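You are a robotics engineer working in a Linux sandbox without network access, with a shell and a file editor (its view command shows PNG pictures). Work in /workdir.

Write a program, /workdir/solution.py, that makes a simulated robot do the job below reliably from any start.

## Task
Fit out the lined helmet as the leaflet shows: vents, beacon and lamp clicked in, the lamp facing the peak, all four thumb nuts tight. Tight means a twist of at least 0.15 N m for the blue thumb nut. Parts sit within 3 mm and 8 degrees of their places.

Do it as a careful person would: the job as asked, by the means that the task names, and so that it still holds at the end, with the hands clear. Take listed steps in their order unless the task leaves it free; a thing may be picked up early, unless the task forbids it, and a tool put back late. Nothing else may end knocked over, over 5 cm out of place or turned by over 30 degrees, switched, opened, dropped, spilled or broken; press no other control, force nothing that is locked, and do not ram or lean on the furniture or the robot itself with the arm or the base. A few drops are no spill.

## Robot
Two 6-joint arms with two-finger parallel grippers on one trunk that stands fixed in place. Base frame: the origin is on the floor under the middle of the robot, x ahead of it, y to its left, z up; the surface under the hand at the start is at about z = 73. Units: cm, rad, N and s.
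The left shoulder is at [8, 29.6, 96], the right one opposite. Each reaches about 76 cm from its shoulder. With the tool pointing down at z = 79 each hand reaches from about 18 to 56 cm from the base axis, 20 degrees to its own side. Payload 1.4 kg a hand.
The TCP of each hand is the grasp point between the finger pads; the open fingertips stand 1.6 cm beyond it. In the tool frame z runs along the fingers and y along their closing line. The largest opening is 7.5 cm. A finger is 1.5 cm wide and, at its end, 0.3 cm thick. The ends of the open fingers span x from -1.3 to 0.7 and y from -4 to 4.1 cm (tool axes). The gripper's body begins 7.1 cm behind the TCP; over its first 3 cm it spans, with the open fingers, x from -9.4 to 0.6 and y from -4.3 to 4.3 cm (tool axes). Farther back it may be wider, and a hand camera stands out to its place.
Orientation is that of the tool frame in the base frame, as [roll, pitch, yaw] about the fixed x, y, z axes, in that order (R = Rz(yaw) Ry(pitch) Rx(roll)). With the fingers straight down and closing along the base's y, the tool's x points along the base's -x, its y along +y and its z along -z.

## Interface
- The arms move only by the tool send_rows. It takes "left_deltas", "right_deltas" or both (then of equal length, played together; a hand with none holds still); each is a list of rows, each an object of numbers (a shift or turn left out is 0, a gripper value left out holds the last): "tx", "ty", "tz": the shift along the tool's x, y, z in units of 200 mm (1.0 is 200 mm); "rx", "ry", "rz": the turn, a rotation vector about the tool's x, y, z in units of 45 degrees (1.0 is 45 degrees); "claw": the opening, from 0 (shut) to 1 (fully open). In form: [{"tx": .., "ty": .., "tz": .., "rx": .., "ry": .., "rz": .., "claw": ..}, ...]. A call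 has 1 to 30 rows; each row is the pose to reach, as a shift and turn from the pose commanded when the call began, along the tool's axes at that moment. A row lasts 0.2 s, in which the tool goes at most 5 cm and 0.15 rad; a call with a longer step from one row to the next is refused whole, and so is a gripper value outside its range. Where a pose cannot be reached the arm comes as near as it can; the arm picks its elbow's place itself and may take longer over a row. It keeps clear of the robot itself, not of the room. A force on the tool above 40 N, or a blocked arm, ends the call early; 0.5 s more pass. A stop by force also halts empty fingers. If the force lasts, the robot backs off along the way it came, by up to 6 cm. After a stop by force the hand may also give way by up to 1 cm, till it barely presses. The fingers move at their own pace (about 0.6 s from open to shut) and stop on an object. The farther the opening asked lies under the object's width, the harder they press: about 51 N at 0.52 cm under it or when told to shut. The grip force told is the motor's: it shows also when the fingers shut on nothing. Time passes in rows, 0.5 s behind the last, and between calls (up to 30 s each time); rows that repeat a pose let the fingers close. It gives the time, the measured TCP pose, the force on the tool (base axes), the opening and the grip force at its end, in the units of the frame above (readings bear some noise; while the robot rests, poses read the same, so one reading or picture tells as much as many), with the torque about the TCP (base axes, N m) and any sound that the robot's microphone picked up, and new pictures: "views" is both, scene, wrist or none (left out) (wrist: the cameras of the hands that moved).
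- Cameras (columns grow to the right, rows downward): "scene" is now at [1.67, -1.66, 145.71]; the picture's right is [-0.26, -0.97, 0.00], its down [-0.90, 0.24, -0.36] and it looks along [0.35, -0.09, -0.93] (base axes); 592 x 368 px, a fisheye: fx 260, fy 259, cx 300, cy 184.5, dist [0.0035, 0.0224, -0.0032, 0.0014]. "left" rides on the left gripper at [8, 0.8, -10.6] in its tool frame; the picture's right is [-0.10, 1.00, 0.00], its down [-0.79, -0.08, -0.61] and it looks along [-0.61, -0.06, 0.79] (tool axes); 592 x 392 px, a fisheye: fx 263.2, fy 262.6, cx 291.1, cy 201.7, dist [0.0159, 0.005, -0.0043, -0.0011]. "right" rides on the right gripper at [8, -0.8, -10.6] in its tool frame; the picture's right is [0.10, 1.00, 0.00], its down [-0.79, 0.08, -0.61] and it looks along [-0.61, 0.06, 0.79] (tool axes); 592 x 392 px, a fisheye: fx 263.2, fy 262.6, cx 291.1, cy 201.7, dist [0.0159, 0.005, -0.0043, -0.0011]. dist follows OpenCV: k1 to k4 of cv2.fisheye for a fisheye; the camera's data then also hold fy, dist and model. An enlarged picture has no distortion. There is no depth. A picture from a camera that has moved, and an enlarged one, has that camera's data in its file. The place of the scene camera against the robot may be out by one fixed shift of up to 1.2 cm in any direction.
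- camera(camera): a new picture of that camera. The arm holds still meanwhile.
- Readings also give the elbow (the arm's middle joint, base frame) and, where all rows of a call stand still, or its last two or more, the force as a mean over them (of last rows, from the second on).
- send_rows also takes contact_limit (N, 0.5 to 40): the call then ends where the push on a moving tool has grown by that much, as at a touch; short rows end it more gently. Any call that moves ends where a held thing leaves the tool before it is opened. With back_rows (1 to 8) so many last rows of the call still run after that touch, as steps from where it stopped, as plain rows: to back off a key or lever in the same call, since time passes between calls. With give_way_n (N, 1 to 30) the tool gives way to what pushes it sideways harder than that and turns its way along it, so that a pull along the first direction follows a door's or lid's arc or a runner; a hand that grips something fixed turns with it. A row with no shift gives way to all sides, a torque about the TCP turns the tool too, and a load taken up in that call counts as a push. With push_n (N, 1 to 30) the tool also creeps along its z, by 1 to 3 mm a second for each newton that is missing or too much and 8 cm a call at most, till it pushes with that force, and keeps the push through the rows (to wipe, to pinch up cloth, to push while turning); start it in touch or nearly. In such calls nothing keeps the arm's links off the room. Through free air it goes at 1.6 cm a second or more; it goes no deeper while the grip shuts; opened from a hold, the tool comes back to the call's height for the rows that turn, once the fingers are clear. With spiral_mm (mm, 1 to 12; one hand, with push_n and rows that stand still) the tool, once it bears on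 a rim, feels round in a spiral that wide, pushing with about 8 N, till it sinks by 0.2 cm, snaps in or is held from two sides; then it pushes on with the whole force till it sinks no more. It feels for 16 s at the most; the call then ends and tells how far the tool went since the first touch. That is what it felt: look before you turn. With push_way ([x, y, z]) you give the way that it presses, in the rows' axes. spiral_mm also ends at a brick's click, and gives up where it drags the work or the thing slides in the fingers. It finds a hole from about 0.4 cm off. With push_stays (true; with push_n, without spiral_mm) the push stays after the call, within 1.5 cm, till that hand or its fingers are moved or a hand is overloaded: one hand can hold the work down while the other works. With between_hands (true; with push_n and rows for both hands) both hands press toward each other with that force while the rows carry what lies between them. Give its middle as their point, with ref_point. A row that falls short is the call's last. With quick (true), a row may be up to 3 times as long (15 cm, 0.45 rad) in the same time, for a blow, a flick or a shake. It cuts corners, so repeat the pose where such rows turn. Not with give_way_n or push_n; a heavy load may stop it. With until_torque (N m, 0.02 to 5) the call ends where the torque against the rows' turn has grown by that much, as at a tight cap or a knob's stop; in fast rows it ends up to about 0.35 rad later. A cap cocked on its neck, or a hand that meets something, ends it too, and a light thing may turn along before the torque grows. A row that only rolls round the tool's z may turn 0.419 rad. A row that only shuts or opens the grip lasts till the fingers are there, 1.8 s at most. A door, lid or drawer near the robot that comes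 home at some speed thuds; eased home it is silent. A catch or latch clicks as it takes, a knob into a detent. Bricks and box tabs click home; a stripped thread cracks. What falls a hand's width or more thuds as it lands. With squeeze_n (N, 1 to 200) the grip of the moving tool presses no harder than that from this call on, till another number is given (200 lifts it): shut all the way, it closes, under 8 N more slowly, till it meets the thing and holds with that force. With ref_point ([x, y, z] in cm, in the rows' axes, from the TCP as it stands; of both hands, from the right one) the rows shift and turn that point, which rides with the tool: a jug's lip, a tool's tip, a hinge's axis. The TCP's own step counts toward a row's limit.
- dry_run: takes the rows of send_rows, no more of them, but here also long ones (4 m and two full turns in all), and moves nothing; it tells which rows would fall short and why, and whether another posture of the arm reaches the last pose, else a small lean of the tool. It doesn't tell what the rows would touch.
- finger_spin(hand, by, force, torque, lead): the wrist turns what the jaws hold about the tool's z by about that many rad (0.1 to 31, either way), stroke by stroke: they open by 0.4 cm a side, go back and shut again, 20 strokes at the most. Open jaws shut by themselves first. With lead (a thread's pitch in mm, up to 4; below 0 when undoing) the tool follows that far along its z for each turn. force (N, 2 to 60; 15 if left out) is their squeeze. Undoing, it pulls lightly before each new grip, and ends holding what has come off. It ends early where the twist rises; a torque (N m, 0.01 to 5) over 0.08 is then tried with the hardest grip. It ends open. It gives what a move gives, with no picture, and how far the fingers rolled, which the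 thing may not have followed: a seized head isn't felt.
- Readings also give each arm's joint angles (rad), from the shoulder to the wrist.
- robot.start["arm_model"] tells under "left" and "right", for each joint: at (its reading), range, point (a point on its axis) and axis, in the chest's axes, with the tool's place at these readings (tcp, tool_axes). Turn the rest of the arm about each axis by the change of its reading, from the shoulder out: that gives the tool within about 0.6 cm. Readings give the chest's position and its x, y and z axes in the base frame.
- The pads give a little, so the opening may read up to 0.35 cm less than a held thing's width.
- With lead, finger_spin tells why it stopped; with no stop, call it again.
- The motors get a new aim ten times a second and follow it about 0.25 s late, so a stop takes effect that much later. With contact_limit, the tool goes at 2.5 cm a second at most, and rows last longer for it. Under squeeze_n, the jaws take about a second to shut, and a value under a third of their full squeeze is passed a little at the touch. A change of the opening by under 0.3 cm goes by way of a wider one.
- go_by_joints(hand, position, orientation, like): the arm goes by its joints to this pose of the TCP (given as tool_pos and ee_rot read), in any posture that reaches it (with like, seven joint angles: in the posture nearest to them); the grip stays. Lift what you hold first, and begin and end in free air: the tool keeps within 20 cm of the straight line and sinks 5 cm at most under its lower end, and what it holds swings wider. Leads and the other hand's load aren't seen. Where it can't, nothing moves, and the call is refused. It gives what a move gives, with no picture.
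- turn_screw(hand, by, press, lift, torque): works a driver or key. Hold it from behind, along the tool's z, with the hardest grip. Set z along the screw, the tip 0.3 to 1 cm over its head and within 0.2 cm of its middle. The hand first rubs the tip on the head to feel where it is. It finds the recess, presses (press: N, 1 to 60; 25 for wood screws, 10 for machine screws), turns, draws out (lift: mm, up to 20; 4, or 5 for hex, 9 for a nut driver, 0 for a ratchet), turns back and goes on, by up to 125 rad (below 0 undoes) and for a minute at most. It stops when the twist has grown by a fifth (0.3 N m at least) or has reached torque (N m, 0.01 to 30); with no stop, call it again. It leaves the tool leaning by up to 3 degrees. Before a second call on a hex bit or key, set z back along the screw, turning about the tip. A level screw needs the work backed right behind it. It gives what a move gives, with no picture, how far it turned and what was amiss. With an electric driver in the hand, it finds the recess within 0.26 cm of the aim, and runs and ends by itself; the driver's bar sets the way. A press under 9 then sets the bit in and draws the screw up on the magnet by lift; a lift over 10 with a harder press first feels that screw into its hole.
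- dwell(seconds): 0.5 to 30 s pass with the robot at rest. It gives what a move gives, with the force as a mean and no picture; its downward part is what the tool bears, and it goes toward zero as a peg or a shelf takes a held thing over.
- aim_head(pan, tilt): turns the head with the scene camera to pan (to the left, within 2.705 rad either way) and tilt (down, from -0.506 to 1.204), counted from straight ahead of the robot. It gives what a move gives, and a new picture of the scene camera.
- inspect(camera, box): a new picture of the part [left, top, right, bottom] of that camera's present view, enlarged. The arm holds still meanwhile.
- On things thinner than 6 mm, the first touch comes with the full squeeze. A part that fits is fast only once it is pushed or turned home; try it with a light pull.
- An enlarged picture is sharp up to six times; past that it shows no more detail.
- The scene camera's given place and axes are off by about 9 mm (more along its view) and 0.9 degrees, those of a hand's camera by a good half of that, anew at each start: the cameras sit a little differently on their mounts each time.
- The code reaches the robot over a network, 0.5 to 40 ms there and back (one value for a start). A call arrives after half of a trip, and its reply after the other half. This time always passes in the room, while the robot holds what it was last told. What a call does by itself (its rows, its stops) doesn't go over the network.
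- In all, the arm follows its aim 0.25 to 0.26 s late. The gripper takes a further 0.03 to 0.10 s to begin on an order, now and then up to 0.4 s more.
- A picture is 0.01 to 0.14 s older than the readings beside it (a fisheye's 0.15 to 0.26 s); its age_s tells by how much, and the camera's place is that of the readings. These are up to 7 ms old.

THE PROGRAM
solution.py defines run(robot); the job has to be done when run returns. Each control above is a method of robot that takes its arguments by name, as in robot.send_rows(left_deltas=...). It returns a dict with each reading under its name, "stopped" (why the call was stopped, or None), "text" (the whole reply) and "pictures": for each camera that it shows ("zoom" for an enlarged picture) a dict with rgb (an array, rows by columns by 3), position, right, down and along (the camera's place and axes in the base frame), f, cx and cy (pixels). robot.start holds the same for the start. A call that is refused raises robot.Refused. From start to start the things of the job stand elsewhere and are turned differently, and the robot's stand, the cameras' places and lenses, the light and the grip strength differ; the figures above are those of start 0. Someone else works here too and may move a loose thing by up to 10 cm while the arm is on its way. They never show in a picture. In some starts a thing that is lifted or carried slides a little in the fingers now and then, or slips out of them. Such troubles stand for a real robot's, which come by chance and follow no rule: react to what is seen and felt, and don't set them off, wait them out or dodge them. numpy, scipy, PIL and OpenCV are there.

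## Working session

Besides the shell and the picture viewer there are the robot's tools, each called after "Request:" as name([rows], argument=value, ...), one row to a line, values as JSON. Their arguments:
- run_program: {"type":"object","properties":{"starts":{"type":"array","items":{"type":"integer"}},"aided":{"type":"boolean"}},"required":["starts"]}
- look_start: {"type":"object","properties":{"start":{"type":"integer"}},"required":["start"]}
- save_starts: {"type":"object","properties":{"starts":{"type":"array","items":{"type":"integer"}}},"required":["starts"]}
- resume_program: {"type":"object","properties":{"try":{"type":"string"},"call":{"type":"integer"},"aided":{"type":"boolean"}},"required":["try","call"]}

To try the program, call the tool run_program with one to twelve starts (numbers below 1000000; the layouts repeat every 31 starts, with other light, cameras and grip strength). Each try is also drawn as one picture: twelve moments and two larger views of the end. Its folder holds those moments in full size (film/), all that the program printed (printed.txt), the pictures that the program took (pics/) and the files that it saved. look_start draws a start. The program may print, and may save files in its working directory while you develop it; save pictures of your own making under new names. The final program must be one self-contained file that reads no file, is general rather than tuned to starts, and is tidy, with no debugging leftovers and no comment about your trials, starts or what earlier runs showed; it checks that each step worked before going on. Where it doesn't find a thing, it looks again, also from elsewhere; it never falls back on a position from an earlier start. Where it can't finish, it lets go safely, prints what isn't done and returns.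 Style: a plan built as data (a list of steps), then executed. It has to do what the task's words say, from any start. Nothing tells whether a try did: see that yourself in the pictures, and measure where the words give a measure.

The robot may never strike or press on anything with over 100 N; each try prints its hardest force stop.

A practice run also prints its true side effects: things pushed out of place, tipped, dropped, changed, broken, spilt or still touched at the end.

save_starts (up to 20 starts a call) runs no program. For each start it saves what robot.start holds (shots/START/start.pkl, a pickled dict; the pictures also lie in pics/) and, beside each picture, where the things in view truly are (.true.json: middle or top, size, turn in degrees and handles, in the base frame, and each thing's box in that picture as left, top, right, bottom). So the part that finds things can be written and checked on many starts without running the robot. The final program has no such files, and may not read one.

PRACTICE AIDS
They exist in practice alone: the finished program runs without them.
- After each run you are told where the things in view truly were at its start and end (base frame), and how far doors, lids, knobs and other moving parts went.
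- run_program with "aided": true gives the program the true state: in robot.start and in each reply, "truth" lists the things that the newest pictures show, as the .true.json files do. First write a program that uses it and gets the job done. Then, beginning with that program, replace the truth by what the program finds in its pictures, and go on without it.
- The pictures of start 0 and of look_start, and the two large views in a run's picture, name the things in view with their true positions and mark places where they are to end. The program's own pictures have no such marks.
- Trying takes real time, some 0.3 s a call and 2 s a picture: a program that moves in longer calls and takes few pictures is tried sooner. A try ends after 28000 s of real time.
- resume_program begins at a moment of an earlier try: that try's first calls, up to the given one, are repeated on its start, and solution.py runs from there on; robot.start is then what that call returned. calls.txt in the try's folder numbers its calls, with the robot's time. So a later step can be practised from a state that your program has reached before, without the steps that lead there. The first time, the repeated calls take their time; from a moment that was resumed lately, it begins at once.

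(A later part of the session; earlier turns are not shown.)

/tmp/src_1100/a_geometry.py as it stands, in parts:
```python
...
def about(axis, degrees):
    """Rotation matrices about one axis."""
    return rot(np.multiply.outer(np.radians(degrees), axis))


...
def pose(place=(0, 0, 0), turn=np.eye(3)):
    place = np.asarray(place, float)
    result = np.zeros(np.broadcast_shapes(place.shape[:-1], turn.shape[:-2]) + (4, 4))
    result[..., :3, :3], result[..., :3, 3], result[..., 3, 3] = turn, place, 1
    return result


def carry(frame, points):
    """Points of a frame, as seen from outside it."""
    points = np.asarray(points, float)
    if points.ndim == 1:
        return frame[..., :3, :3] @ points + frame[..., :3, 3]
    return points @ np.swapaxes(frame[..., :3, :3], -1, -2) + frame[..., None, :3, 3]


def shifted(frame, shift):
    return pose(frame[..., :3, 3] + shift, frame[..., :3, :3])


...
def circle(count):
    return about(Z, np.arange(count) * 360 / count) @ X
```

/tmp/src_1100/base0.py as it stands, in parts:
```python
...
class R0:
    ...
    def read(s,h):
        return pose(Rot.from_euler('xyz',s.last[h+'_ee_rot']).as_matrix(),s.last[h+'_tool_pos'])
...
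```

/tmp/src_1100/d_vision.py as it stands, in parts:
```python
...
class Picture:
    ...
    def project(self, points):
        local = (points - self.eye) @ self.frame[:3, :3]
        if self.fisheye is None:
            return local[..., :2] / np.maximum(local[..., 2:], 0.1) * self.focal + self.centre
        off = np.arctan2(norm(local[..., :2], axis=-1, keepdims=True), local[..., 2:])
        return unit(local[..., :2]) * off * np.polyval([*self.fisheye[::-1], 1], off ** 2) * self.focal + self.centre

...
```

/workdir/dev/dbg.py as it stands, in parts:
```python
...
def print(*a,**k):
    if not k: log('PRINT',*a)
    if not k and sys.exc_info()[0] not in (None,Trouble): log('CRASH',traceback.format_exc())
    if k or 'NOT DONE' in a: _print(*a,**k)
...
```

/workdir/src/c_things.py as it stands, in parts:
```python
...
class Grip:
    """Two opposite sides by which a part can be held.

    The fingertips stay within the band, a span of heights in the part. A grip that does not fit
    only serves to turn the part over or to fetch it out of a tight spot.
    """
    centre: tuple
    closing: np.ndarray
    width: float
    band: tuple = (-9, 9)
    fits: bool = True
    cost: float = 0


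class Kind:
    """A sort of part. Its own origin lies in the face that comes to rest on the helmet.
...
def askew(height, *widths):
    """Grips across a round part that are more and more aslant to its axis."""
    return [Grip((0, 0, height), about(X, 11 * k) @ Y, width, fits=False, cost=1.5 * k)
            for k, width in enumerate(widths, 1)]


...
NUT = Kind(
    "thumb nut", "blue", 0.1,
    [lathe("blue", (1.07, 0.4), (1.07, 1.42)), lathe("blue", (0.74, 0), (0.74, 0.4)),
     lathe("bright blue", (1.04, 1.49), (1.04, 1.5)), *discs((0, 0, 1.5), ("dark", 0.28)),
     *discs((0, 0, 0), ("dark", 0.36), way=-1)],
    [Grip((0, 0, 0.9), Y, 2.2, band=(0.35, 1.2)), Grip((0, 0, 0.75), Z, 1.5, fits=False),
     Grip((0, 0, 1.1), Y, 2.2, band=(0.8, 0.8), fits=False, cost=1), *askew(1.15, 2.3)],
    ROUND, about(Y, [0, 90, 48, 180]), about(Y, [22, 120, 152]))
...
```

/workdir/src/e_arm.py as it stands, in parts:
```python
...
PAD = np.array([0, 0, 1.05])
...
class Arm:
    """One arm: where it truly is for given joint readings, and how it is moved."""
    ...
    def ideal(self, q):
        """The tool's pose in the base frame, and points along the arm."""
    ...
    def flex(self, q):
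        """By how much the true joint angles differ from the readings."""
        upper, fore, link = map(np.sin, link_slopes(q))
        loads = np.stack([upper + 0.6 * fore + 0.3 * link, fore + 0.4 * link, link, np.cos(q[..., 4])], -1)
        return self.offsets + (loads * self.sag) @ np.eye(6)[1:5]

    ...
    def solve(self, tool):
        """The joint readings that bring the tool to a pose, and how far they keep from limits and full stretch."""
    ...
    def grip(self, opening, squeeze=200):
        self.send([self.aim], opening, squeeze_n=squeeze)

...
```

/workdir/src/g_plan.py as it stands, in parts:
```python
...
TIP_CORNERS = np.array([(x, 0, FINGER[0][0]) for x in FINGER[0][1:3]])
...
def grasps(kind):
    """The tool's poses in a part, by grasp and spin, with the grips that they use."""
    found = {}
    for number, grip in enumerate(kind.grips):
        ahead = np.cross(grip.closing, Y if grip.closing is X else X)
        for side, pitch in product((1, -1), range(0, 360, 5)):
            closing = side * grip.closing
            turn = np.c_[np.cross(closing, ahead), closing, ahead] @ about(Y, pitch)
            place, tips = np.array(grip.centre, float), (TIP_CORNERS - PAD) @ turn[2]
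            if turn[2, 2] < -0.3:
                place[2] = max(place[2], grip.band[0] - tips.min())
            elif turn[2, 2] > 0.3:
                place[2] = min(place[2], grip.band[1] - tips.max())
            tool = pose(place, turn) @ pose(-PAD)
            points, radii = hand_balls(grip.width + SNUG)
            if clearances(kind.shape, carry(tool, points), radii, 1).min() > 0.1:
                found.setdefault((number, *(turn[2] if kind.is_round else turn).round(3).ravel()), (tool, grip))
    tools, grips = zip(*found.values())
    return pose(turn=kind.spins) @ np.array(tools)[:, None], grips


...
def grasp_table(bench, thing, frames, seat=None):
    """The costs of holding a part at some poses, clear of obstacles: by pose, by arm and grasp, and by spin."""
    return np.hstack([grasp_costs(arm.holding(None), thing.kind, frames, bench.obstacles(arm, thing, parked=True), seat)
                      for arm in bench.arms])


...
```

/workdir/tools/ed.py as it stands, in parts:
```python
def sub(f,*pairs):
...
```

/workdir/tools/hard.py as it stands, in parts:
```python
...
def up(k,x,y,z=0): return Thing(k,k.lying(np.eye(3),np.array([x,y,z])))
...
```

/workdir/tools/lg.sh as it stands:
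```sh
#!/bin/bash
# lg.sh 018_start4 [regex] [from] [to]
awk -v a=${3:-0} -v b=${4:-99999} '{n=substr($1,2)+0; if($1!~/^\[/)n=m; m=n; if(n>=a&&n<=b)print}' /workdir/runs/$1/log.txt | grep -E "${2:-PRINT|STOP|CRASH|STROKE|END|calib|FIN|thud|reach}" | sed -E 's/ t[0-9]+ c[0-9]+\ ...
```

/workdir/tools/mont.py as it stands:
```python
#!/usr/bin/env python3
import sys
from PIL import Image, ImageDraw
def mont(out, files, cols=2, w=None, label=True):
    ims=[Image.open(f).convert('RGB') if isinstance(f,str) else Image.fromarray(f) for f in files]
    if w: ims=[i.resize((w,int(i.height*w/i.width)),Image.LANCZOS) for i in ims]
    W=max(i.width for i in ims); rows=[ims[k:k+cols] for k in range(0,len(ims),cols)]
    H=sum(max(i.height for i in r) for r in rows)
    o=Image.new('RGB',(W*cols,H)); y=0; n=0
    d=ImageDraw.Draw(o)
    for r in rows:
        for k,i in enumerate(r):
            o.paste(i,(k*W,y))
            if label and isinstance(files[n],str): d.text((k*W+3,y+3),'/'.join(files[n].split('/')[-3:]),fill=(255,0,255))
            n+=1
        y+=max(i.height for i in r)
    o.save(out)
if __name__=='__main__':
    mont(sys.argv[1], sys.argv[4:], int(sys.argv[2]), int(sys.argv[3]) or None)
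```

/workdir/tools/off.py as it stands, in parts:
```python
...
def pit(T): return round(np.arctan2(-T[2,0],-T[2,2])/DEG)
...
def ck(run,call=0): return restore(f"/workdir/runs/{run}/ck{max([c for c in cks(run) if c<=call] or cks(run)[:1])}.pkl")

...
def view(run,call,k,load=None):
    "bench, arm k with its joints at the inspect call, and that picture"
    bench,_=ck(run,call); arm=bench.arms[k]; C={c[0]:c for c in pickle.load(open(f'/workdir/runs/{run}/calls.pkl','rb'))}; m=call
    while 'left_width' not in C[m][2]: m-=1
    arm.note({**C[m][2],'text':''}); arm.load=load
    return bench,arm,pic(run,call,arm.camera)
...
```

```bash
cd /workdir && W=150 tools/lg.sh 026_start199 'SHOVE|locate|PLAN|vantage|SEARCH|thud' 0 400 | head -120; sed -n 120,200p dev/dbg.py; cat tools/hard.py
```

```text
[12] locate vent [-13.32 24.01 2.12] tilt 0 yaw -121 sup .98 n112 o1
[13] locate vent [-.9 20.1 2.08] tilt 0 yaw -6 sup .99 n111 o2
[14] locate vent [7.74 17.62 2.08] tilt 0 yaw -3 sup .98 n110 o3
[15] locate vent [-15.24 28.78 2.14] tilt 0 yaw 9 sup .98 n109 o4
[16] locate beacon [-16.25 35.15 2.94] tilt 1 yaw -8 sup .89 n50 o5
[17] locate nut [-16.24 -27.61 1.67] tilt 2 yaw -7 sup .92 n65 o6
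[18] locate nut [-.93 -42.26 .76] tilt 0 yaw 9 sup .97 n57 o7
[19] locate lamp [15.49 32.2 1.89] tilt 1 yaw -86 sup .90 n78 o8
[20] locate peak [5.85 -20.41 2.82] tilt 0 yaw -93 sup .84 n167 o9
[21] locate rail [-11.89 -39.4 1.78] tilt 0 yaw 42 sup .93 n83 o10
[53] locate vent [-.88 20.25 2.11] tilt 0 yaw 4 sup .98 n187 o18
[56] locate beacon [-16.43 35.4 2.85] tilt 1 yaw 38 sup .88 n104 o19
[59] locate lamp [15.54 31.95 1.81] tilt 1 yaw -86 sup .89 n98 o20
[62] locate vent [-13.47 24.02 2.2] tilt 0 yaw -8 sup .99 n188 o21
[95] locate peak [5.73 -20.45 2.66] tilt 1 yaw -93 sup .83 n171 o29
[99] locate rail [-12.02 -39.53 1.84] tilt 2 yaw 42 sup .84 n100 o30
[103] locate nut [-16.5 -27.42 1.96] tilt 0 yaw 2 sup .76 n114 o31
[106] locate nut [-.76 -42.26 .75] tilt 0 yaw 11 sup .89 n119 o32
[107] SEARCH ['nut']
[118] locate nut [-21.3 -38.69 .64] tilt 1 yaw 7 sup .76 n89 o34
[122] locate nut [-20.28 -6.69 .93] tilt 0 yaw 6 sup .77 n96 o35
[122] SHOVE? nut [-21.17 -38.58 .74] tilt 1 yaw 7 [('l', False), ('r', False)] [5. -8.66 1.75] [1.6 2.77 2.05] right [-0. -.9 0.] z [-.77 -.01 -.64] c
[122] SHOVE? nut [-21.17 -38.58 .74] tilt 1 yaw 7 [('l', True)] [5. -8.66 1.75] [1.6 2.77 2.05] left [-0. -1.5 0.] z [-.28 -.43 -.86] cost 6.2
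[122] SHOVE? nut [-21.17 -38.58 .74] tilt 1 yaw 7 [('l', True)] [5. -8.66 1.75] [1.6 2.77 2.05] left [-0. -5. 0.] z [-.36 -.58 -.73] cost 4.1
[122] SHOVE? nut [-21.17 -38.58 .74] tilt 1 yaw 7 [('r', True)] [5. -8.66 1.75] [1.6 2.77 2.05] cost inf
[122] SHOVE? nut [-21.17 -38.58 .74] tilt 1 yaw 7 [('r', True)] [5. -8.66 1.75] [1.6 2.77 2.05] cost inf
[122] SHOVE? nut [-21.17 -38.58 .74] tilt 1 yaw 7 [('l', False), ('r', False)] [5. -8.66 1.75] [1.6 2.77 2.05] right [-0. -.9 0.] z [-.76 -.01 -.64] c
[124] vantage [2.88 -.27 .39 -.31 -5.1 -4.04]
[127] locate nut [-21.02 -38.33 .76] tilt 0 yaw -17 sup .71 n123 o36
[135] vantage [.83 .06 -.69 -1.89 .8 -4.65]
[138] locate nut [-20.94 -39.31 .78] tilt 0 yaw 1 sup .72 n127 o37
[138] SHOVE? nut [-20.96 -39.29 .75] tilt 0 yaw 7 [('l', False), ('r', False)] [5. -8.66 1.71] [1.73 1. 2.78] right [-0. -3. 0.] z [-.77 .01 -.64] cos
[139] vantage [.88 .36 -1.05 3.97 -2.03 3.83]
[142] locate nut [-21.03 -39.25 .74] tilt 0 yaw 20 sup .68 n124 o38
[150] vantage [1. .78 -.86 4.8 -6.15 -8.]
[153] locate nut [-20.91 -42.02 .79] tilt 2 yaw 11 sup .75 n126 o39
[153] SHOVE? nut [-20.95 -42. .75] tilt 0 yaw 7 [('l', False), ('r', False)] [2.4 -4.16 1.08] [6.06 -3.5 1.29] right [-0. -3. 0.] z [-.78 .02 -.63] co
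[154] vantage [1.74 .2 2.33 .9 -2.58 5.27]
[157] locate nut [-21. -42.06 .76] tilt 2 yaw 22 sup .74 n121 o40
[165] vantage [1.67 .1 2.02 7.06 -.39 5.]
[168] locate nut [-20.92 -44.8 .77] tilt 0 yaw 19 sup .65 n122 o41
[168] SHOVE? nut [-20.94 -44.79 .75] tilt 0 yaw 7 [('l', False), ('r', False)] [2.77 -1.6 .88] [1.6 -2.77 .91] right [-0. -3. 0.] z [-.78 -.02 -.63] c
[169] vantage [1.63 .18 1.52 -1.75 -12.22 7.42]
[172] locate nut [-20.8 -44.89 .87] tilt 0 yaw 39 sup .73 n121 o42
[180] vantage [1.75 .84 2.51 3.01 -.4 -3.73]
[183] locate nut [-20.78 -47.59 .8] tilt 0 yaw 9 sup .69 n121 o43
[183] SHOVE? nut [-20.82 -47.57 .75] tilt 0 yaw 7 [('l', False), ('r', False)] [2. 0. .71] [1.73 -1. .71] right [-0. -3. 0.] z [-.79 .05 -.61] cost 2.
[184] vantage [1.77 .89 1. 2.19 1.54 -12.56]
[187] locate nut [-20.85 -47.58 .79] tilt 0 yaw 3 sup .71 n121 o44
[195] vantage [1.93 -.31 1.19 .68 -.6 .44]
[198] locate nut [-20.91 -50.38 .81] tilt 0 yaw 0 sup .70 n123 o45
[198] SHOVE? nut [-20.97 -50.34 .76] tilt 0 yaw 7 [('l', False), ('r', False)] [2. 0. .7] [1.73 1. .73] right [-0. -.9 0.] z [-.75 -.01 -.67] cost 3.8
[199] vantage [1.48 .51 .09 2.52 -2.01 -.29]
[202] locate nut [-20.85 -50.38 .8] tilt 0 yaw 7 sup .70 n124 o46
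[210] vantage [.56 -.5 -.52 2.03 .21 -2.27]
[213] locate nut [-20.99 -51.2 .87] tilt 2 yaw 12 sup .74 n127 o47
[213] SHOVE? nut [-21.11 -51.13 .76] tilt 0 yaw 7 [('l', False), ('r', False)] [2. 0. .7] [1.73 1. .75] cost inf
[213] SHOVE? nut [-21.11 -51.13 .76] tilt 0 yaw 7 [('l', False), ('r', False)] [2. 0. .7] [1.73 1. .75] cost inf
[213] SHOVE? nut [-21.11 -51.13 .76] tilt 0 yaw 7 [('l', True)] [2. 0. .7] [1.73 1. .75] left [-0. -1.5 0.] z [-.33 -.78 -.54] cost 6.5
[213] SHOVE? nut [-21.11 -51.13 .76] tilt 0 yaw 7 [('l', True)] [2. 0. .7] [1.73 1. .75] left [-0. -1.5 0.] z [-.32 -.81 -.49] cost 5.8
[213] SHOVE? nut [-21.11 -51.13 .76] tilt 0 yaw 7 [('r', True)] [2. 0. .7] [1.73 1. .75] cost inf
[213] SHOVE? nut [-21.11 -51.13 .76] tilt 0 yaw 7 [('r', True)] [2. 0. .7] [1.73 1. .75] cost inf
[213] PLAN rail [-11.93 -39.5 1.65] tilt 0 yaw 42 right w3.2 cost 19.2 pitch -0->-0 REST rail [-5. -32.5 1.65] tilt 0 yaw -60
[213] PLAN rail [-11.93 -39.5 1.65] tilt 0 yaw 42 right w3.2 cost 19.2 pitch -0->-0 REST rail [-5. -32.5 1.65] tilt 0 yaw -60
[216] locate rail [-11.78 -39.39 1.59] tilt 3 yaw 42 sup .89 n106 o48
[234] PLAN rail [-5. -32.5 1.65] tilt 0 yaw -60 left w3.2 cost 14.7 pitch 45->180 seat rail [-2.44 0. 4.27] tilt 135 yaw 180
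[238] locate rail [-5.21 -32.43 1.75] tilt 0 yaw 120 sup .84 n80 o57
[247] SHOVE? nut [-21.11 -51.13 .76] tilt 0 yaw 7 [('l', True)] [2. 0. .7] [1.73 1. .75] left [-0. -5. 0.] z [-.34 -.85 -.4] cost 4.4
[248] vantage [2.29 1.1 1.28 -2.39 9.25 .1]
[252] locate nut [-20.47 -51.05 .97] tilt 0 yaw 5 sup .93 n92 o62
[252] SHOVE? nut [-20.88 -51.35 .85] tilt 0 yaw 7 [('l', True)] [1.73 1. .47] [2. 0. .47] left [-0. -4.8 0.] z [-.33 -.86 -.38] cost 3.9
[253] vantage [1.61 1.31 2.05 1.2 -2.27 -7.17]
[256] locate nut [-20.95 -51.36 .95] tilt 0 yaw 114 sup .93 n98 o63
[256] SHOVE? nut [-21.28 -51.58 .81] tilt 0 yaw 7 [('l', True)] [2. 0. .59] [1.73 1. .65] left [-0. -4.8 0.] z [-.32 -.86 -.39] cost 4.7
[257] vantage [1.15 -.18 2.83 -1. 3.04 7.76]
[260] locate nut [-20.57 -51.03 1.15] tilt 0 yaw 11 sup .90 n30 o64
[264] TEXT ['heard: thud']
[265] TEXT ['heard: thud']
[268] vantage [1.8 -.99 1.97 -5.27 7.77 9.72]
[271] locate nut [-20.31 -56.76 2.16] tilt 150 yaw -96 sup .00 n54 o65
[273] locate nut [-7.5 -62.83 .36] tilt 0 yaw -6 sup .09 n98 o66
[274] locate nut [-14.13 -60.04 2.04] tilt 90 yaw 141 sup .47 n79 o67
[275] locate nut [-7.81 -62.67 1.15] tilt 48 yaw 151 sup .18 n98 o68
[276] locate nut [-9.47 -59.8 2.01] tilt 89 yaw -121 sup .29 n102 o69
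[277] locate nut [-9.81 -60.11 1.95] tilt 90 yaw 153 sup .33 n106 o70
[278] locate nut [-9.47 -59.78 2.03] tilt 90 yaw -177 sup .35 n103 o71
[288] SHOVE? nut [-20.37 -6.72 .76] tilt 0 yaw 6 [('l', False), ('r', False)] [-0. -10. 2.37] [1. -1.73 3.34] cost inf
[288] SHOVE? nut [-20.37 -6.72 .76] tilt 0 yaw 6 [('l', True)] [-0. -10. 2.37] [1. -1.73 3.34] left [-0. -1.5 0.] z [-.17 .34 -.92] cost 6.0
[288] SHOVE? nut [-20.37 -6.72 .76] tilt 0 yaw 6 [('l', True)] [-0. -10. 2.37] [1. -1.73 3.34] left [-0. -5. 0.] z [-.01 -.03 -1.] cost 3.4
[288] SHOVE? nut [-20.37 -6.72 .76] tilt 0 yaw 6 [('r', True)] [-0. -10. 2.37] [1. -1.73 3.34] right [-0. -5. 0.] z [-.59 .74 -.33] cost 3.3
[288] SHOVE? nut [-20.37 -6.72 .76] tilt 0 yaw 6 [('r', True)] [-0. -10. 2.37] [1. -1.73 3.34] right [-0. -5. 0.] z [-.59 .73 -.34] cost 3.0
[288] PLAN rail [-4.96 -32.63 1.68] tilt 1 yaw -60 right w3.2 cost 9.8 pitch 35->-180 seat rail [-2.97 0. 3.79] tilt 145 yaw 180
[288] PLAN rail [-4.96 -32.63 1.68] tilt 1 yaw -60 right w3.2 cost 9.8 pitch 35->-180 seat rail [-2.97 0. 3.79] tilt 145 yaw 180
[292] locate rail [-5.07 -32.53 1.7] tilt 0 yaw -60 sup .84 n88 o78
[301] SHOVE? nut [-20.37 -6.72 .76] tilt 0 yaw 6 [('r', True)] [-0. -10. 2.37] [1. -1.73 3.34] right [-0. -5. 0.] z [-.58 .73 -.35] cost 3.3
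[302] vantage NONE
[305] locate nut [-22.31 -6.65 1.65] tilt 0 yaw 6 sup .00 n0 o83
[316] PLAN vent [7.69 17.59 2.16] tilt 0 yaw -3 left w2.6 cost .1 pitch 10->10 seat vent [5.2 -2.8 14.4] tilt 0 yaw -90
[320] locate vent [7.66 17.5 2.2] tilt 0 yaw 3 sup .99 n208 o90
[353] PLAN vent [-.95 20.15 2.16] tilt 0 yaw -6 left w2.6 cost .1 pitch 5->5 seat vent [5.2 3.2 14.4] tilt 0 yaw 15
[356] locate vent [-.83 20.11 2.19] tilt 0 yaw -133 sup .99 n212 o104
[381] PLAN vent [-15.25 28.77 2.16] tilt 0 yaw 9 left w2.6 cost .1 pitch -5->-5 seat vent [-5.2 -2.8 14.4] tilt 0 yaw -30
[381] PLAN vent [-13.4 24.05 2.16] tilt 0 yaw -121 left w2.6 cost .1 pitch -0->-0 seat vent [-5.2 -2.8 14.4] tilt 0 yaw 75
[384] locate vent [-13.38 23.99 2.08] tilt 0 yaw -92 sup .98 n221 o114
@wrap('tighten')
def _(f,*a):
    save((a[0],_STEP[0])); _TW.append((0,0)); measure.k=1
    try: f(*a)
    finally: log('END tw',' '.join(f'{100*t[1]:.0f}' for t in _TW[measure.k:])); pickle.dump(_TW[1:],open(f'tw{_N[1]}.pkl','wb')); _TW.clear()
@wrap('carry_out')
def _(f,bench,step,**k):
    n=[i for i,s in enumerate(PLAN) if s is step]; log('STEP',step.title)
    if n and n[0]>2: save((bench,n[0])); _STEP[0]=n[0]
    if step.skill.__name__=='calibrate': step.skill=calibrate
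    if step.skill is fit_part and step.details[0] is NUT: step.details=(*step.details[:3],tighten)
    return f(bench,step,**k)
_print=print
def print(*a,**k):
    if not k: log('PRINT',*a)
    if not k and sys.exc_info()[0] not in (None,Trouble): log('CRASH',traceback.format_exc())
    if k or 'NOT DONE' in a: _print(*a,**k)
RESUME=STOP=None
Arm.pops=[]; Arm.shunned=[]; Bench.misses=0
@wrap('run')
def _(f,robot):
    global Bench,PLAN
    robot=Spy(robot)
    try:
        b,n=restore(RESUME,robot) if RESUME else (Bench(robot),0); skip=PLAN[STOP or 99:]; _ARMS[:]=b.arms; due=PLAN[n:STOP]
        for _ in range(34):
            if not due: break
            if not carry_out(b,due[0],attempts=4):
                k=PLAN.index(due[0]); print('NOT DONE',due[0].title); skip+=[PLAN[j] for j in {9:[10,11,15],12:[13,14]}.get(k,[])+[k]]
                if k<3: break
                carry_out(b,Step("clear the hands",make_safe,()))
            b.heed_pops(); due=[s for s in PLAN if (s in due[1:] or s.is_undone(b)) and s not in skip]
        carry_out(b,Step("clear the hands",make_safe,()))
    except BaseException: log('CRASH',traceback.format_exc()); raise
    log('FIN'); pickle.dump(_CALLS,open('calls.pkl','wb'))
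_KINDS={k.name:k for k in (VENT,BEACON,NUT,LAMP,RAIL,PEAK)}
def save(obj,name=None):
    class P(pickle.Pickler):
        def persistent_id(s,o):
            if isinstance(o,Kind): return o.name
            if isinstance(o,Spy): return 'robot'
            if isinstance(o,type) and globals().get(o.__name__) is o and o.__module__==Kind.__module__: return 'class '+o.__name__
    with open(name or f'ck{_N[1]}.pkl','wb') as f: P(f).dump((obj,_N))
def restore(path,robot):
    class U(pickle.Unpickler):
        def persistent_load(s,n): return robot if n=='robot' else globals()[n[6:]] if n.startswith('class ') else _KINDS[n]
    obj,n=U(open(path,'rb')).load(); _N[:]=n; return obj
exec(open('/workdir/tools/off.py').read())
def up(k,x,y,z=0): return Thing(k,k.lying(np.eye(3),np.array([x,y,z])))
def cases():
    for s,t in [(1,up(VENT,16.5,7.6)),(2,up(VENT,16.9,3.9)),(2,up(NUT,15.5,-7.7)),(3,up(NUT,14.4,-0.8)),(7,up(VENT,15.07,4.7)),(9,BEACON),(12,up(VENT,13.9,-5.9)),(12,up(NUT,-19.8,-31.7)),(13,up(NUT,-20.8,-38.4)),(13,up(NUT,-20.3,-6.6)),(14,up(VENT,16.3,9.1)),(14,up(VENT,11.9,30.4,1.2)),(14,RAIL),(15,up(VENT,13.8,-4.1))]:
        b=restore(sorted(glob.glob(f'/workdir/runs/019_start{s}/ck*.pkl'))[0])[0]
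        if isinstance(t,Kind): t=b.lying_about(t)[0]
        b.loose=[o for o in b.loose if norm(o.middle-t.middle)>2 and o.middle[2]>0]+[t]; yield s,b,t
def seat_of(k): return [s.details[1] for s in PLAN[4:-1] if s.details[0] is k][0]
```

```bash
cd /workdir && cp -r src /tmp/src_1200 && cat tools/ed.py && python3 - <<'E'
import sys; sys.path.insert(0,'tools'); from ed import sub
sub('c',('''    The fingertips stay within the band, a span of heights in the part. A grip that does not fit
    only serves to turn the part over or to fetch it out of a tight spot.
''','''    The fingertips stay within the band, a span of heights in the part, and the pads may stop short of the centre.
    A grip that does not fit only serves to turn the part over or to fetch it out of a tight spot.
'''),('''    cost: float = 0

''','''    cost: float = 0
    short: float = 0

'''),('''fits=False, cost=1), *askew(1.15, 2.3)],''','''fits=False, cost=1), *askew(1.15, 2.3),
     Grip((0, 0, 0.9), Y, 2.2, band=(0.35, 1.2), fits=False, cost=2, short=0.6)],'''))
sub('g',('''(TIP_CORNERS - PAD) @ turn[2]''','''(TIP_CORNERS - PAD) @ turn[2]
            place -= grip.short * turn[:, 2]'''))
E
cat > /tmp/b.py <<'E'
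exec(open('/workdir/tools/hard.py').read())
b,_=ck('026_start199',107)
for xy in [(-21.1,-38.5),(-20.9,-38.4),(-20.3,-6.65),(-19.8,-31.7),(-20.9,-42),(-20.9,-45),(-20.9,-47.5),(-20.9,-50.3)]:
    t=up(NUT,*xy); b.loose.append(t)
    T=grasp_table(b,t,t.frame[None])[0]; tools,grips=grasps(NUT); col,sp=np.unravel_index(T.argmin(),T.shape); a,g=divmod(col,len(grips))
    U=t.frame@tools[g,sp]
    print(xy,T.min().round(2),np.isfinite(T).sum(),a,NUT.grips.index(grips[g]) if 0 else (grips[g].short,grips[g].width,grips[g].cost),U[:3,2],U[:3,0],pit(U))
    b.loose.remove(t)
print(b.stand[:3,3],b.arms[1].stand[:3,3])
E
OMP_NUM_THREADS=1 python3 /tmp/b.py
```

```text
def sub(f,*pairs):
    import glob
    f=(glob.glob(f'/workdir/src/{f}_*.py') or [f])[0]; s=open(f).read()
    for a,b in pairs:
        if isinstance(a,tuple):
            assert s.count(a[0])==1,(f,a[0],s.count(a[0])); i=s.index(a[0]); j=s.index(a[1],i+1) if a[1] else len(s); s=s[:i]+b+s[j:]
        else:
            assert s.count(a)==1,(f,a,s.count(a)); s=s.replace(a,b)
    open(f,'w').write(s)
(-21.1, -38.5) inf 0 0 (0, 2.2, 0) [ 0.  0. -1.] [-1.  0.  0.] 0
(-20.9, -38.4) inf 0 0 (0, 2.2, 0) [ 0.  0. -1.] [-1.  0.  0.] 0
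(-20.3, -6.65) inf 0 0 (0, 2.2, 0) [ 0.  0. -1.] [-1.  0.  0.] 0
(-19.8, -31.7) 1.02 15 1 (0, 2.2, 0) [-0.42  0.   -0.91] [-0.91  0.    0.42] -25
(-20.9, -42) inf 0 0 (0, 2.2, 0) [ 0.  0. -1.] [-1.  0.  0.] 0
(-20.9, -45) inf 0 0 (0, 2.2, 0) [ 0.  0. -1.] [-1.  0.  0.] 0
(-20.9, -47.5) inf 0 0 (0, 2.2, 0) [ 0.  0. -1.] [-1.  0.  0.] 0
(-20.9, -50.3) inf 0 0 (0, 2.2, 0) [ 0.  0. -1.] [-1.  0.  0.] 0
[-38.68 -10.02 -72.71] [-35.14 -10.79 -73.48]
```

```bash
cd /workdir && ls runs/026_start199 | grep -v -E '^o[0-9]|^ck|^tw' ; cat > /tmp/b.py <<'E'
exec(open('/workdir/tools/hard.py').read())
for run in sorted(glob.glob('runs/02[56]_*')):
    b,_=ck(run[5:],0)
    o=[]
    for a in b.arms:
        T=pose((-17,-20*a.side,1),about(Y,180+20))
        q=a.solve(T)[0]
        o+=[a.calibration.errors[12:15],a.ideal(q)[0][:3,3]-T[:3,3],(a.ideal(q+a.flex(q))[0]-a.ideal(q)[0])[:3,3]]
    print(run[14:],-b.stand[:3,3],*[x.round(1) for x in o])
E
OMP_NUM_THREADS=1 python3 /tmp/b.py
```

```text
calls.pkl
calls.txt
film
film.png
log.txt
pics
printed.txt
solution.py
155 [43.35  9.02 70.73] [ 2.1 -1.  -2.1] [42.2  9.8 72.6] [-1.1  0.3  0.5] [ 0.5 -1.3 -1.8] [42.7  9.8 73.2] [ 0.2  0.7 -0.5]
156 [53.3  -4.74 74.44] [ 2.8 -0.1  1.5] [52.3 -5.7 72.4] [-1.8  1.1  0.8] [0.5 0.4 2.3] [52.6 -5.  73.1] [ 0.2 -0.1 -0.7]
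157 [45.39 -5.05 74.41] [-3.1 -0.2  2.2] [47.4 -4.8 73.5] [ 0.9  0.2 -1.1] [-2.2  0.2  1.6] [47.3 -5.  73.2] [ 0.4  0.  -0.3]
158 [50.01  0.94 72.02] [3.2 0.9 0.1] [47.4 -0.2 72.8] [-0.6  0.4 -0.3] [ 3.2  1.4 -0.2] [47.4  0.2 72.8] [-0.5 -0.5 -0.3]
160 [46.83 10.06 74.79] [-0.3  0.4  2.4] [47.4 10.  72.8] [-0.4 -0.2 -0.2] [ 0.  -0.1  2.5] [47.5 10.3 72.8] [-0.6  0.  -0.2]
162 [48.15  6.47 73.02] [1.2 1.6 0.7] [47.4  5.1 73. ] [-0.1 -0.5 -0.4] [ 1.   0.6 -0.1] [47.5  5.3 72.7] [-0.5  0.2  0.4]
164 [51.21  4.98 71.54] [-0.9 -0.1 -1. ] [52.3  4.8 72.9] [-0.4  0.5 -0.1] [-0.7 -0.2 -1.4] [52.4  5.1 72.8] [-0.4  0.4  0.2]
165 [42.98 -3.61 71.62] [-1.   1.6 -1.2] [42.6 -4.7 73.5] [ 1.2 -0.2 -0.6] [ 0.7  1.6 -0.7] [42.5 -5.  73.2] [ 0.2  0.2 -0.6]
167 [37.56 -9.5  73.36] [0.5 0.7 0.4] [ 37.1 -10.1  72.9] [-0.1  0.   0.2] [0.7 0.2 1.1] [ 37.2 -10.1  73. ] [-0.2  0.4 -0.3]
168 [37.36 11.23 71.73] [ 0.4  1.1 -0.8] [37.3  9.9 72.9] [-0.3  0.2 -0.1] [ 1.   1.  -0.9] [37.1 10.7 72.9] [-0.7 -0.5  0. ]
169 [ 57.28 -10.28  74.58] [ 1.5 -0.3  1.9] [ 57.3 -10.8  72.5] [-1.5  0.7  0.4] [-0.7 -0.1  2.4] [ 57.6 -10.1  73.1] [ 0.3 -0.2 -0.7]
170 [37.81 -0.9  73.16] [-0.3 -0.6  0.4] [37.5  0.3 73.2] [ 0.5 -0.4 -0.3] [-0.  -0.7  0.7] [37.2 -0.1 73.4] [ 0.7  0.1 -0.7]
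16 [46.67  0.77 73.73] [0.1 1.3 1.7] [47.4 -0.2 72.7] [-0.9 -0.4 -0.3] [0.7 1.  0.7] [47.2  0.4 72.5] [-1.2 -0.6  0.6]
17 [47.77 -3.98 73.81] [0.2 0.6 1.4] [47.5 -5.4 73. ] [-0.1  1.2 -0.3] [0.8 0.9 1. ] [47.4 -5.1 73. ] [-0.1  0.6 -0.1]
18 [ 42.91 -10.56  74.02] [ 1.5 -0.5  1.2] [ 42.2 -10.5  72.6] [-0.8  0.4  0.4] [ 0.5 -0.8  1.5] [ 42.7 -10.2  73. ] [-0.3  0.4 -0.3]
19 [43.22 11.27 73.79] [1.8 1.3 1.1] [42.3  9.9 72.8] [-0.7 -0.1  0.2] [0.4 1.2 1.1] [42.4  9.9 73.3] [ 0.4 -0.  -0.4]
190 [46.65  6.3  74.06] [-1.5  1.2  1.9] [47.5  5.1 73.4] [ 0.8 -0.1 -1. ] [-1.5  1.6  1.5] [47.5  4.8 73.2] [ 0.5 -0.2 -0.4]
192 [42.27 -3.75 72.74] [ 2.1  1.2 -0.1] [42.1 -5.7 72.6] [-1.7  0.4  0.4] [-2.1  1.5  0.2] [42.4 -5.2 73.6] [ 1.6 -0.5 -1. ]
194 [43.45 -5.41 74.34] [ 1.  -0.6  1.7] [42.3 -4.9 73.2] [ 0.3 -0.  -0.3] [ 3.3 -0.5  1.5] [42.3 -4.7 72.1] [-2.2 -0.3  0.9]
197 [52.28  0.28 73.35] [0.5 0.2 1. ] [52.5 -0.2 72.9] [-0.7  0.1 -0.3] [1.  0.3 0.3] [52.4  0.4 72.5] [-1.2 -0.5  0.6]
198 [ 37.69 -10.17  73.94] [1.  0.1 1.1] [ 37.2 -10.2  72.9] [-0.4 -0.1  0.2] [ 0.5 -0.5  1.6] [ 37.1 -10.1  72.9] [-0.1  0.3 -0.3]
199 [38.68 10.02 72.71] [ 1.7 -0.2  0. ] [37.4  9.9 72.9] [-0.3  0.2 -0. ] [ 2.2 -0.3 -0.2] [37.1 10.7 73. ] [-0.7 -0.5  0.1]
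20 [50.78 -4.62 72.58] [-1.4  0.4 -0.1] [52.4 -5.1 72.8] [-0.1 -0.1 -0. ] [-1.7 -0.2  0. ] [52.5 -5.1 73. ] [-0.1  0.5 -0.3]
200 [ 58.53 -10.39  74.67] [ 2.5 -0.6  1.9] [ 57.3 -10.6  72.5] [-1.4  1.1  0.6] [ 0.6 -0.3  2.4] [57.7 -9.9 73.2] [ 0.4  0.2 -0.7]
```

```bash
cd /workdir && grep -n inspect runs/026_start199/calls.txt | awk -F'[: ]+' '$1>108 && $1<130 || $1>300 && $1<316' | tr '\n' ';' ; cat > /tmp/b.py <<'E'
exec(open('/workdir/tools/hard.py').read())
fs=[]
for call in (117,121,127,305,306,153):
    try: b,arm,p=view('026_start199',call,1)
    except Exception as e: print(call,e); continue
    im=p.rgb.copy()
    for base,col in ((pose((-37.5,-10,-73)),(0,255,0)),(shifted(arm.stand,(0.8,0,0.4)),(255,0,0))):
        for z in (77.5,85.8):
            for P in (np.linspace((16.3,-46,z),(16.3,46,z),300),np.linspace((16.3,-46,z),(-5,-46,z),80)):
                for u in p.project(carry(base,P)):
                    if abs(u).max()<3000: cv2.circle(im,tuple(int(v) for v in u),1,col,-1)
    cv2.imwrite(f'/tmp/v{call}.png',im[...,::-1]); fs.append(f'/tmp/v{call}.png')
mont('/tmp/m.jpg',3,480,fs) if 0 else __import__('os').system('python3 tools/mont.py /tmp/m.jpg 3 480 '+' '.join(fs))
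E
OMP_NUM_THREADS=1 python3 /tmp/b.py
```

```text
109:109 167.3 s inspect;110:110 167.3 s inspect;111:111 167.3 s inspect;114:114 173.2 s inspect;117:117 179.6 s inspect;118:118 179.7 s inspect;121:121 184.4 s inspect;122:122 184.5 s inspect;127:127 217.7 s inspect;301:301 586.3 s inspect;305:305 595.0 s inspect;306:306 595.8 s inspect;307:307 601.2 s inspect;
```

View /tmp/m.jpg

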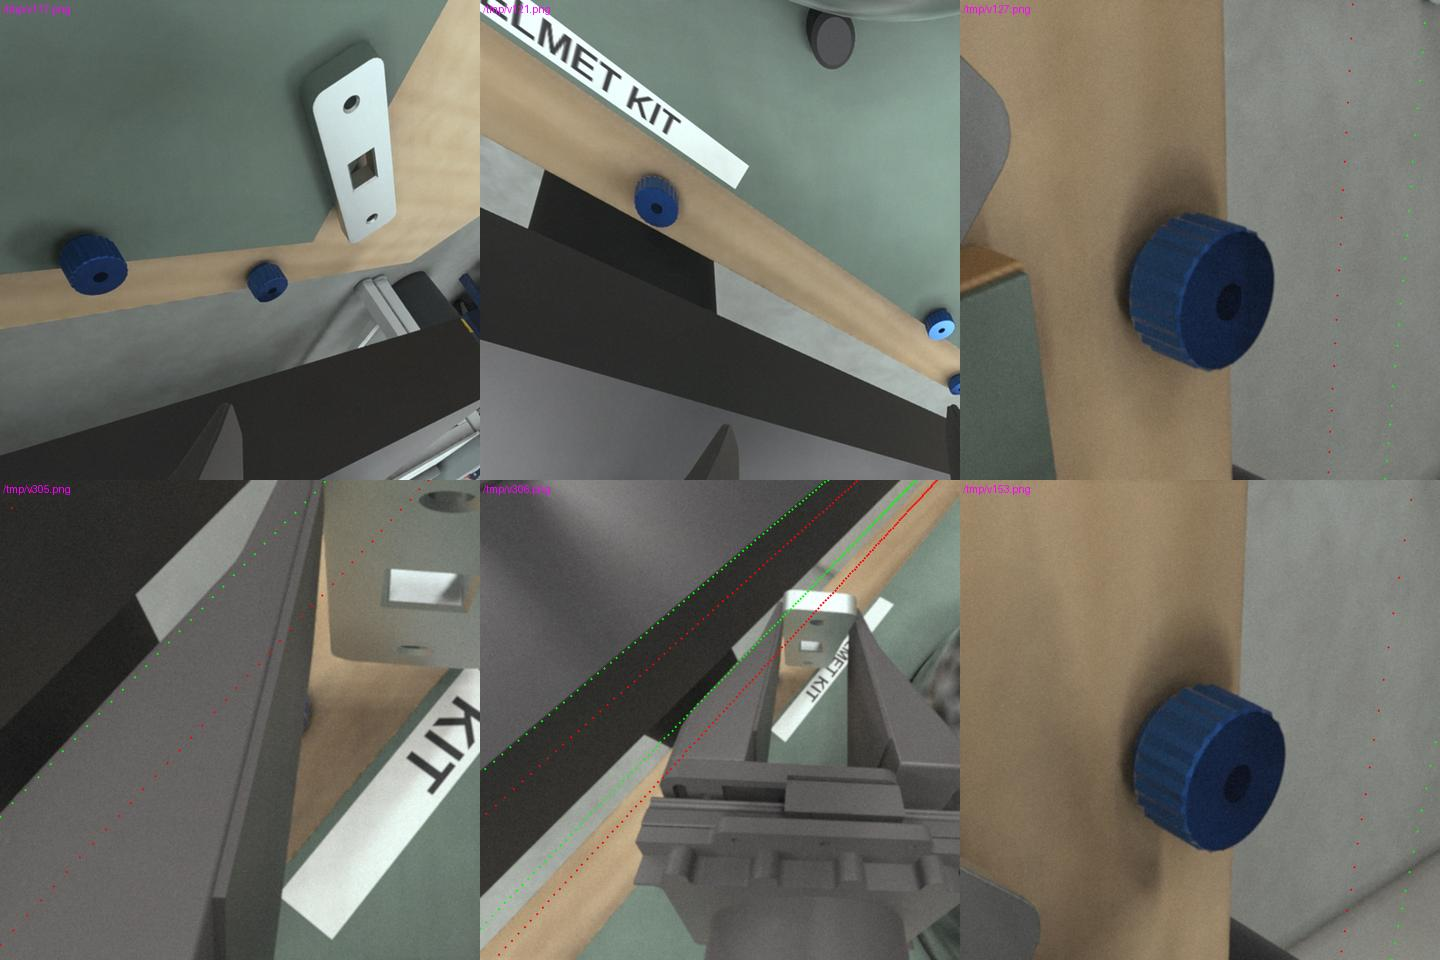

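```bash
cd /workdir && cat > /tmp/c.py <<'E'
exec(open('/workdir/tools/hard.py').read())
b,_=ck('026_start199',107)
for a in b.arms:
    a2=Arm(Fake,a.name); print(a2.solve(pose((22,-22*a.side,76),about(Y,195))))
E
OMP_NUM_THREADS=1 python3 /tmp/c.py; grep -n "stand" src/[a-j]_*.py | grep -v '"""' | cut -c1-170
```

```text
(array([0.31, 0.48, 2.34, 0.57, 1.49, 0.3 ]), 0.7149518943608633)
(array([0.31, 0.48, 2.34, 0.57, 1.49, 0.3 ]), 0.7149518943608633)
src/e_arm.py:83:        self.stand, self.mount = np.eye(4), MOUNTS[name]
src/e_arm.py:138:        return self.stand @ self.ideal(q + self.flex(q))[0]
src/e_arm.py:150:        tool = inv(self.stand) @ tool
src/e_arm.py:173:        points = carry(self.stand, np.concatenate([carry(tool, points), links], -2))
src/e_arm.py:180:        points = carry(self.stand, np.r_[links, carry(tool, np.r_[HAND_BALLS[:, :3], [(0, 0, 0)]])])
src/f_bench.py:165:        self.overview = self.stand = None
src/f_bench.py:190:            return [*self.tall_things(), SHELF.moved(self.stand)]
src/f_bench.py:192:        return [*self.tall_things(), SHELF.moved(shifted(arm.stand, (0.8, 0, 0.4))), *hand]
src/f_bench.py:200:        return SURFACES + PEGS + WALLS + moved(TRUNK, arm.stand) + self.tall_things(but) + others + loose
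src/f_bench.py:226:        self.stand = pose(CROWN) @ inv(pose(carry(fit.frame, CROWN), levelled(fit.frame)[:3, :3]))
src/f_bench.py:228:            arm.stand = self.stand
src/h_skills.py:217:    def __init__(self, arm, stand):
src/h_skills.py:218:        self.arm, self.stand, self.tips = arm, stand, fingertips(arm)
src/h_skills.py:225:        arm.stand = nudged(np.eye(4), np.r_[errors[12:15], errors[19:], 0]) @ self.stand
src/h_skills.py:250:    arm.calibration = Calibration(arm, bench.stand)
```

```bash
cd /workdir && cat > /tmp/b.py <<'E'
exec(open('/workdir/tools/hard.py').read())
fs=[]
for call,k in ((114,0),(117,0),(121,0),(306,1),(114,1),(307,1)):
    b,arm,p=view('026_start199',call,k)
    im=p.rgb.copy()
    for (x,z,y),col in (((16.3,77.5,46),(0,255,0)),((16.3,85.8,46),(0,255,0)),((15,78.5,44),(255,0,0)),((15,84.5,44),(255,0,0))):
            for P in (np.linspace((x,-y,z),(x,y,z),300),np.linspace((x,-y,z),(-5,-y,z),80)):
                for u in p.project(carry(pose((-37.5,-10,-73)),P)):
                    if abs(u).max()<3000: cv2.circle(im,tuple(int(v) for v in u),1,col,-1)
    cv2.imwrite(f'/tmp/v{call}_{k}.png',im[...,::-1]); fs.append(f'/tmp/v{call}_{k}.png')
__import__('os').system('python3 tools/mont.py /tmp/m.jpg 3 480 '+' '.join(fs))
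E
OMP_NUM_THREADS=1 python3 /tmp/b.py
```

```text
(no output)
```

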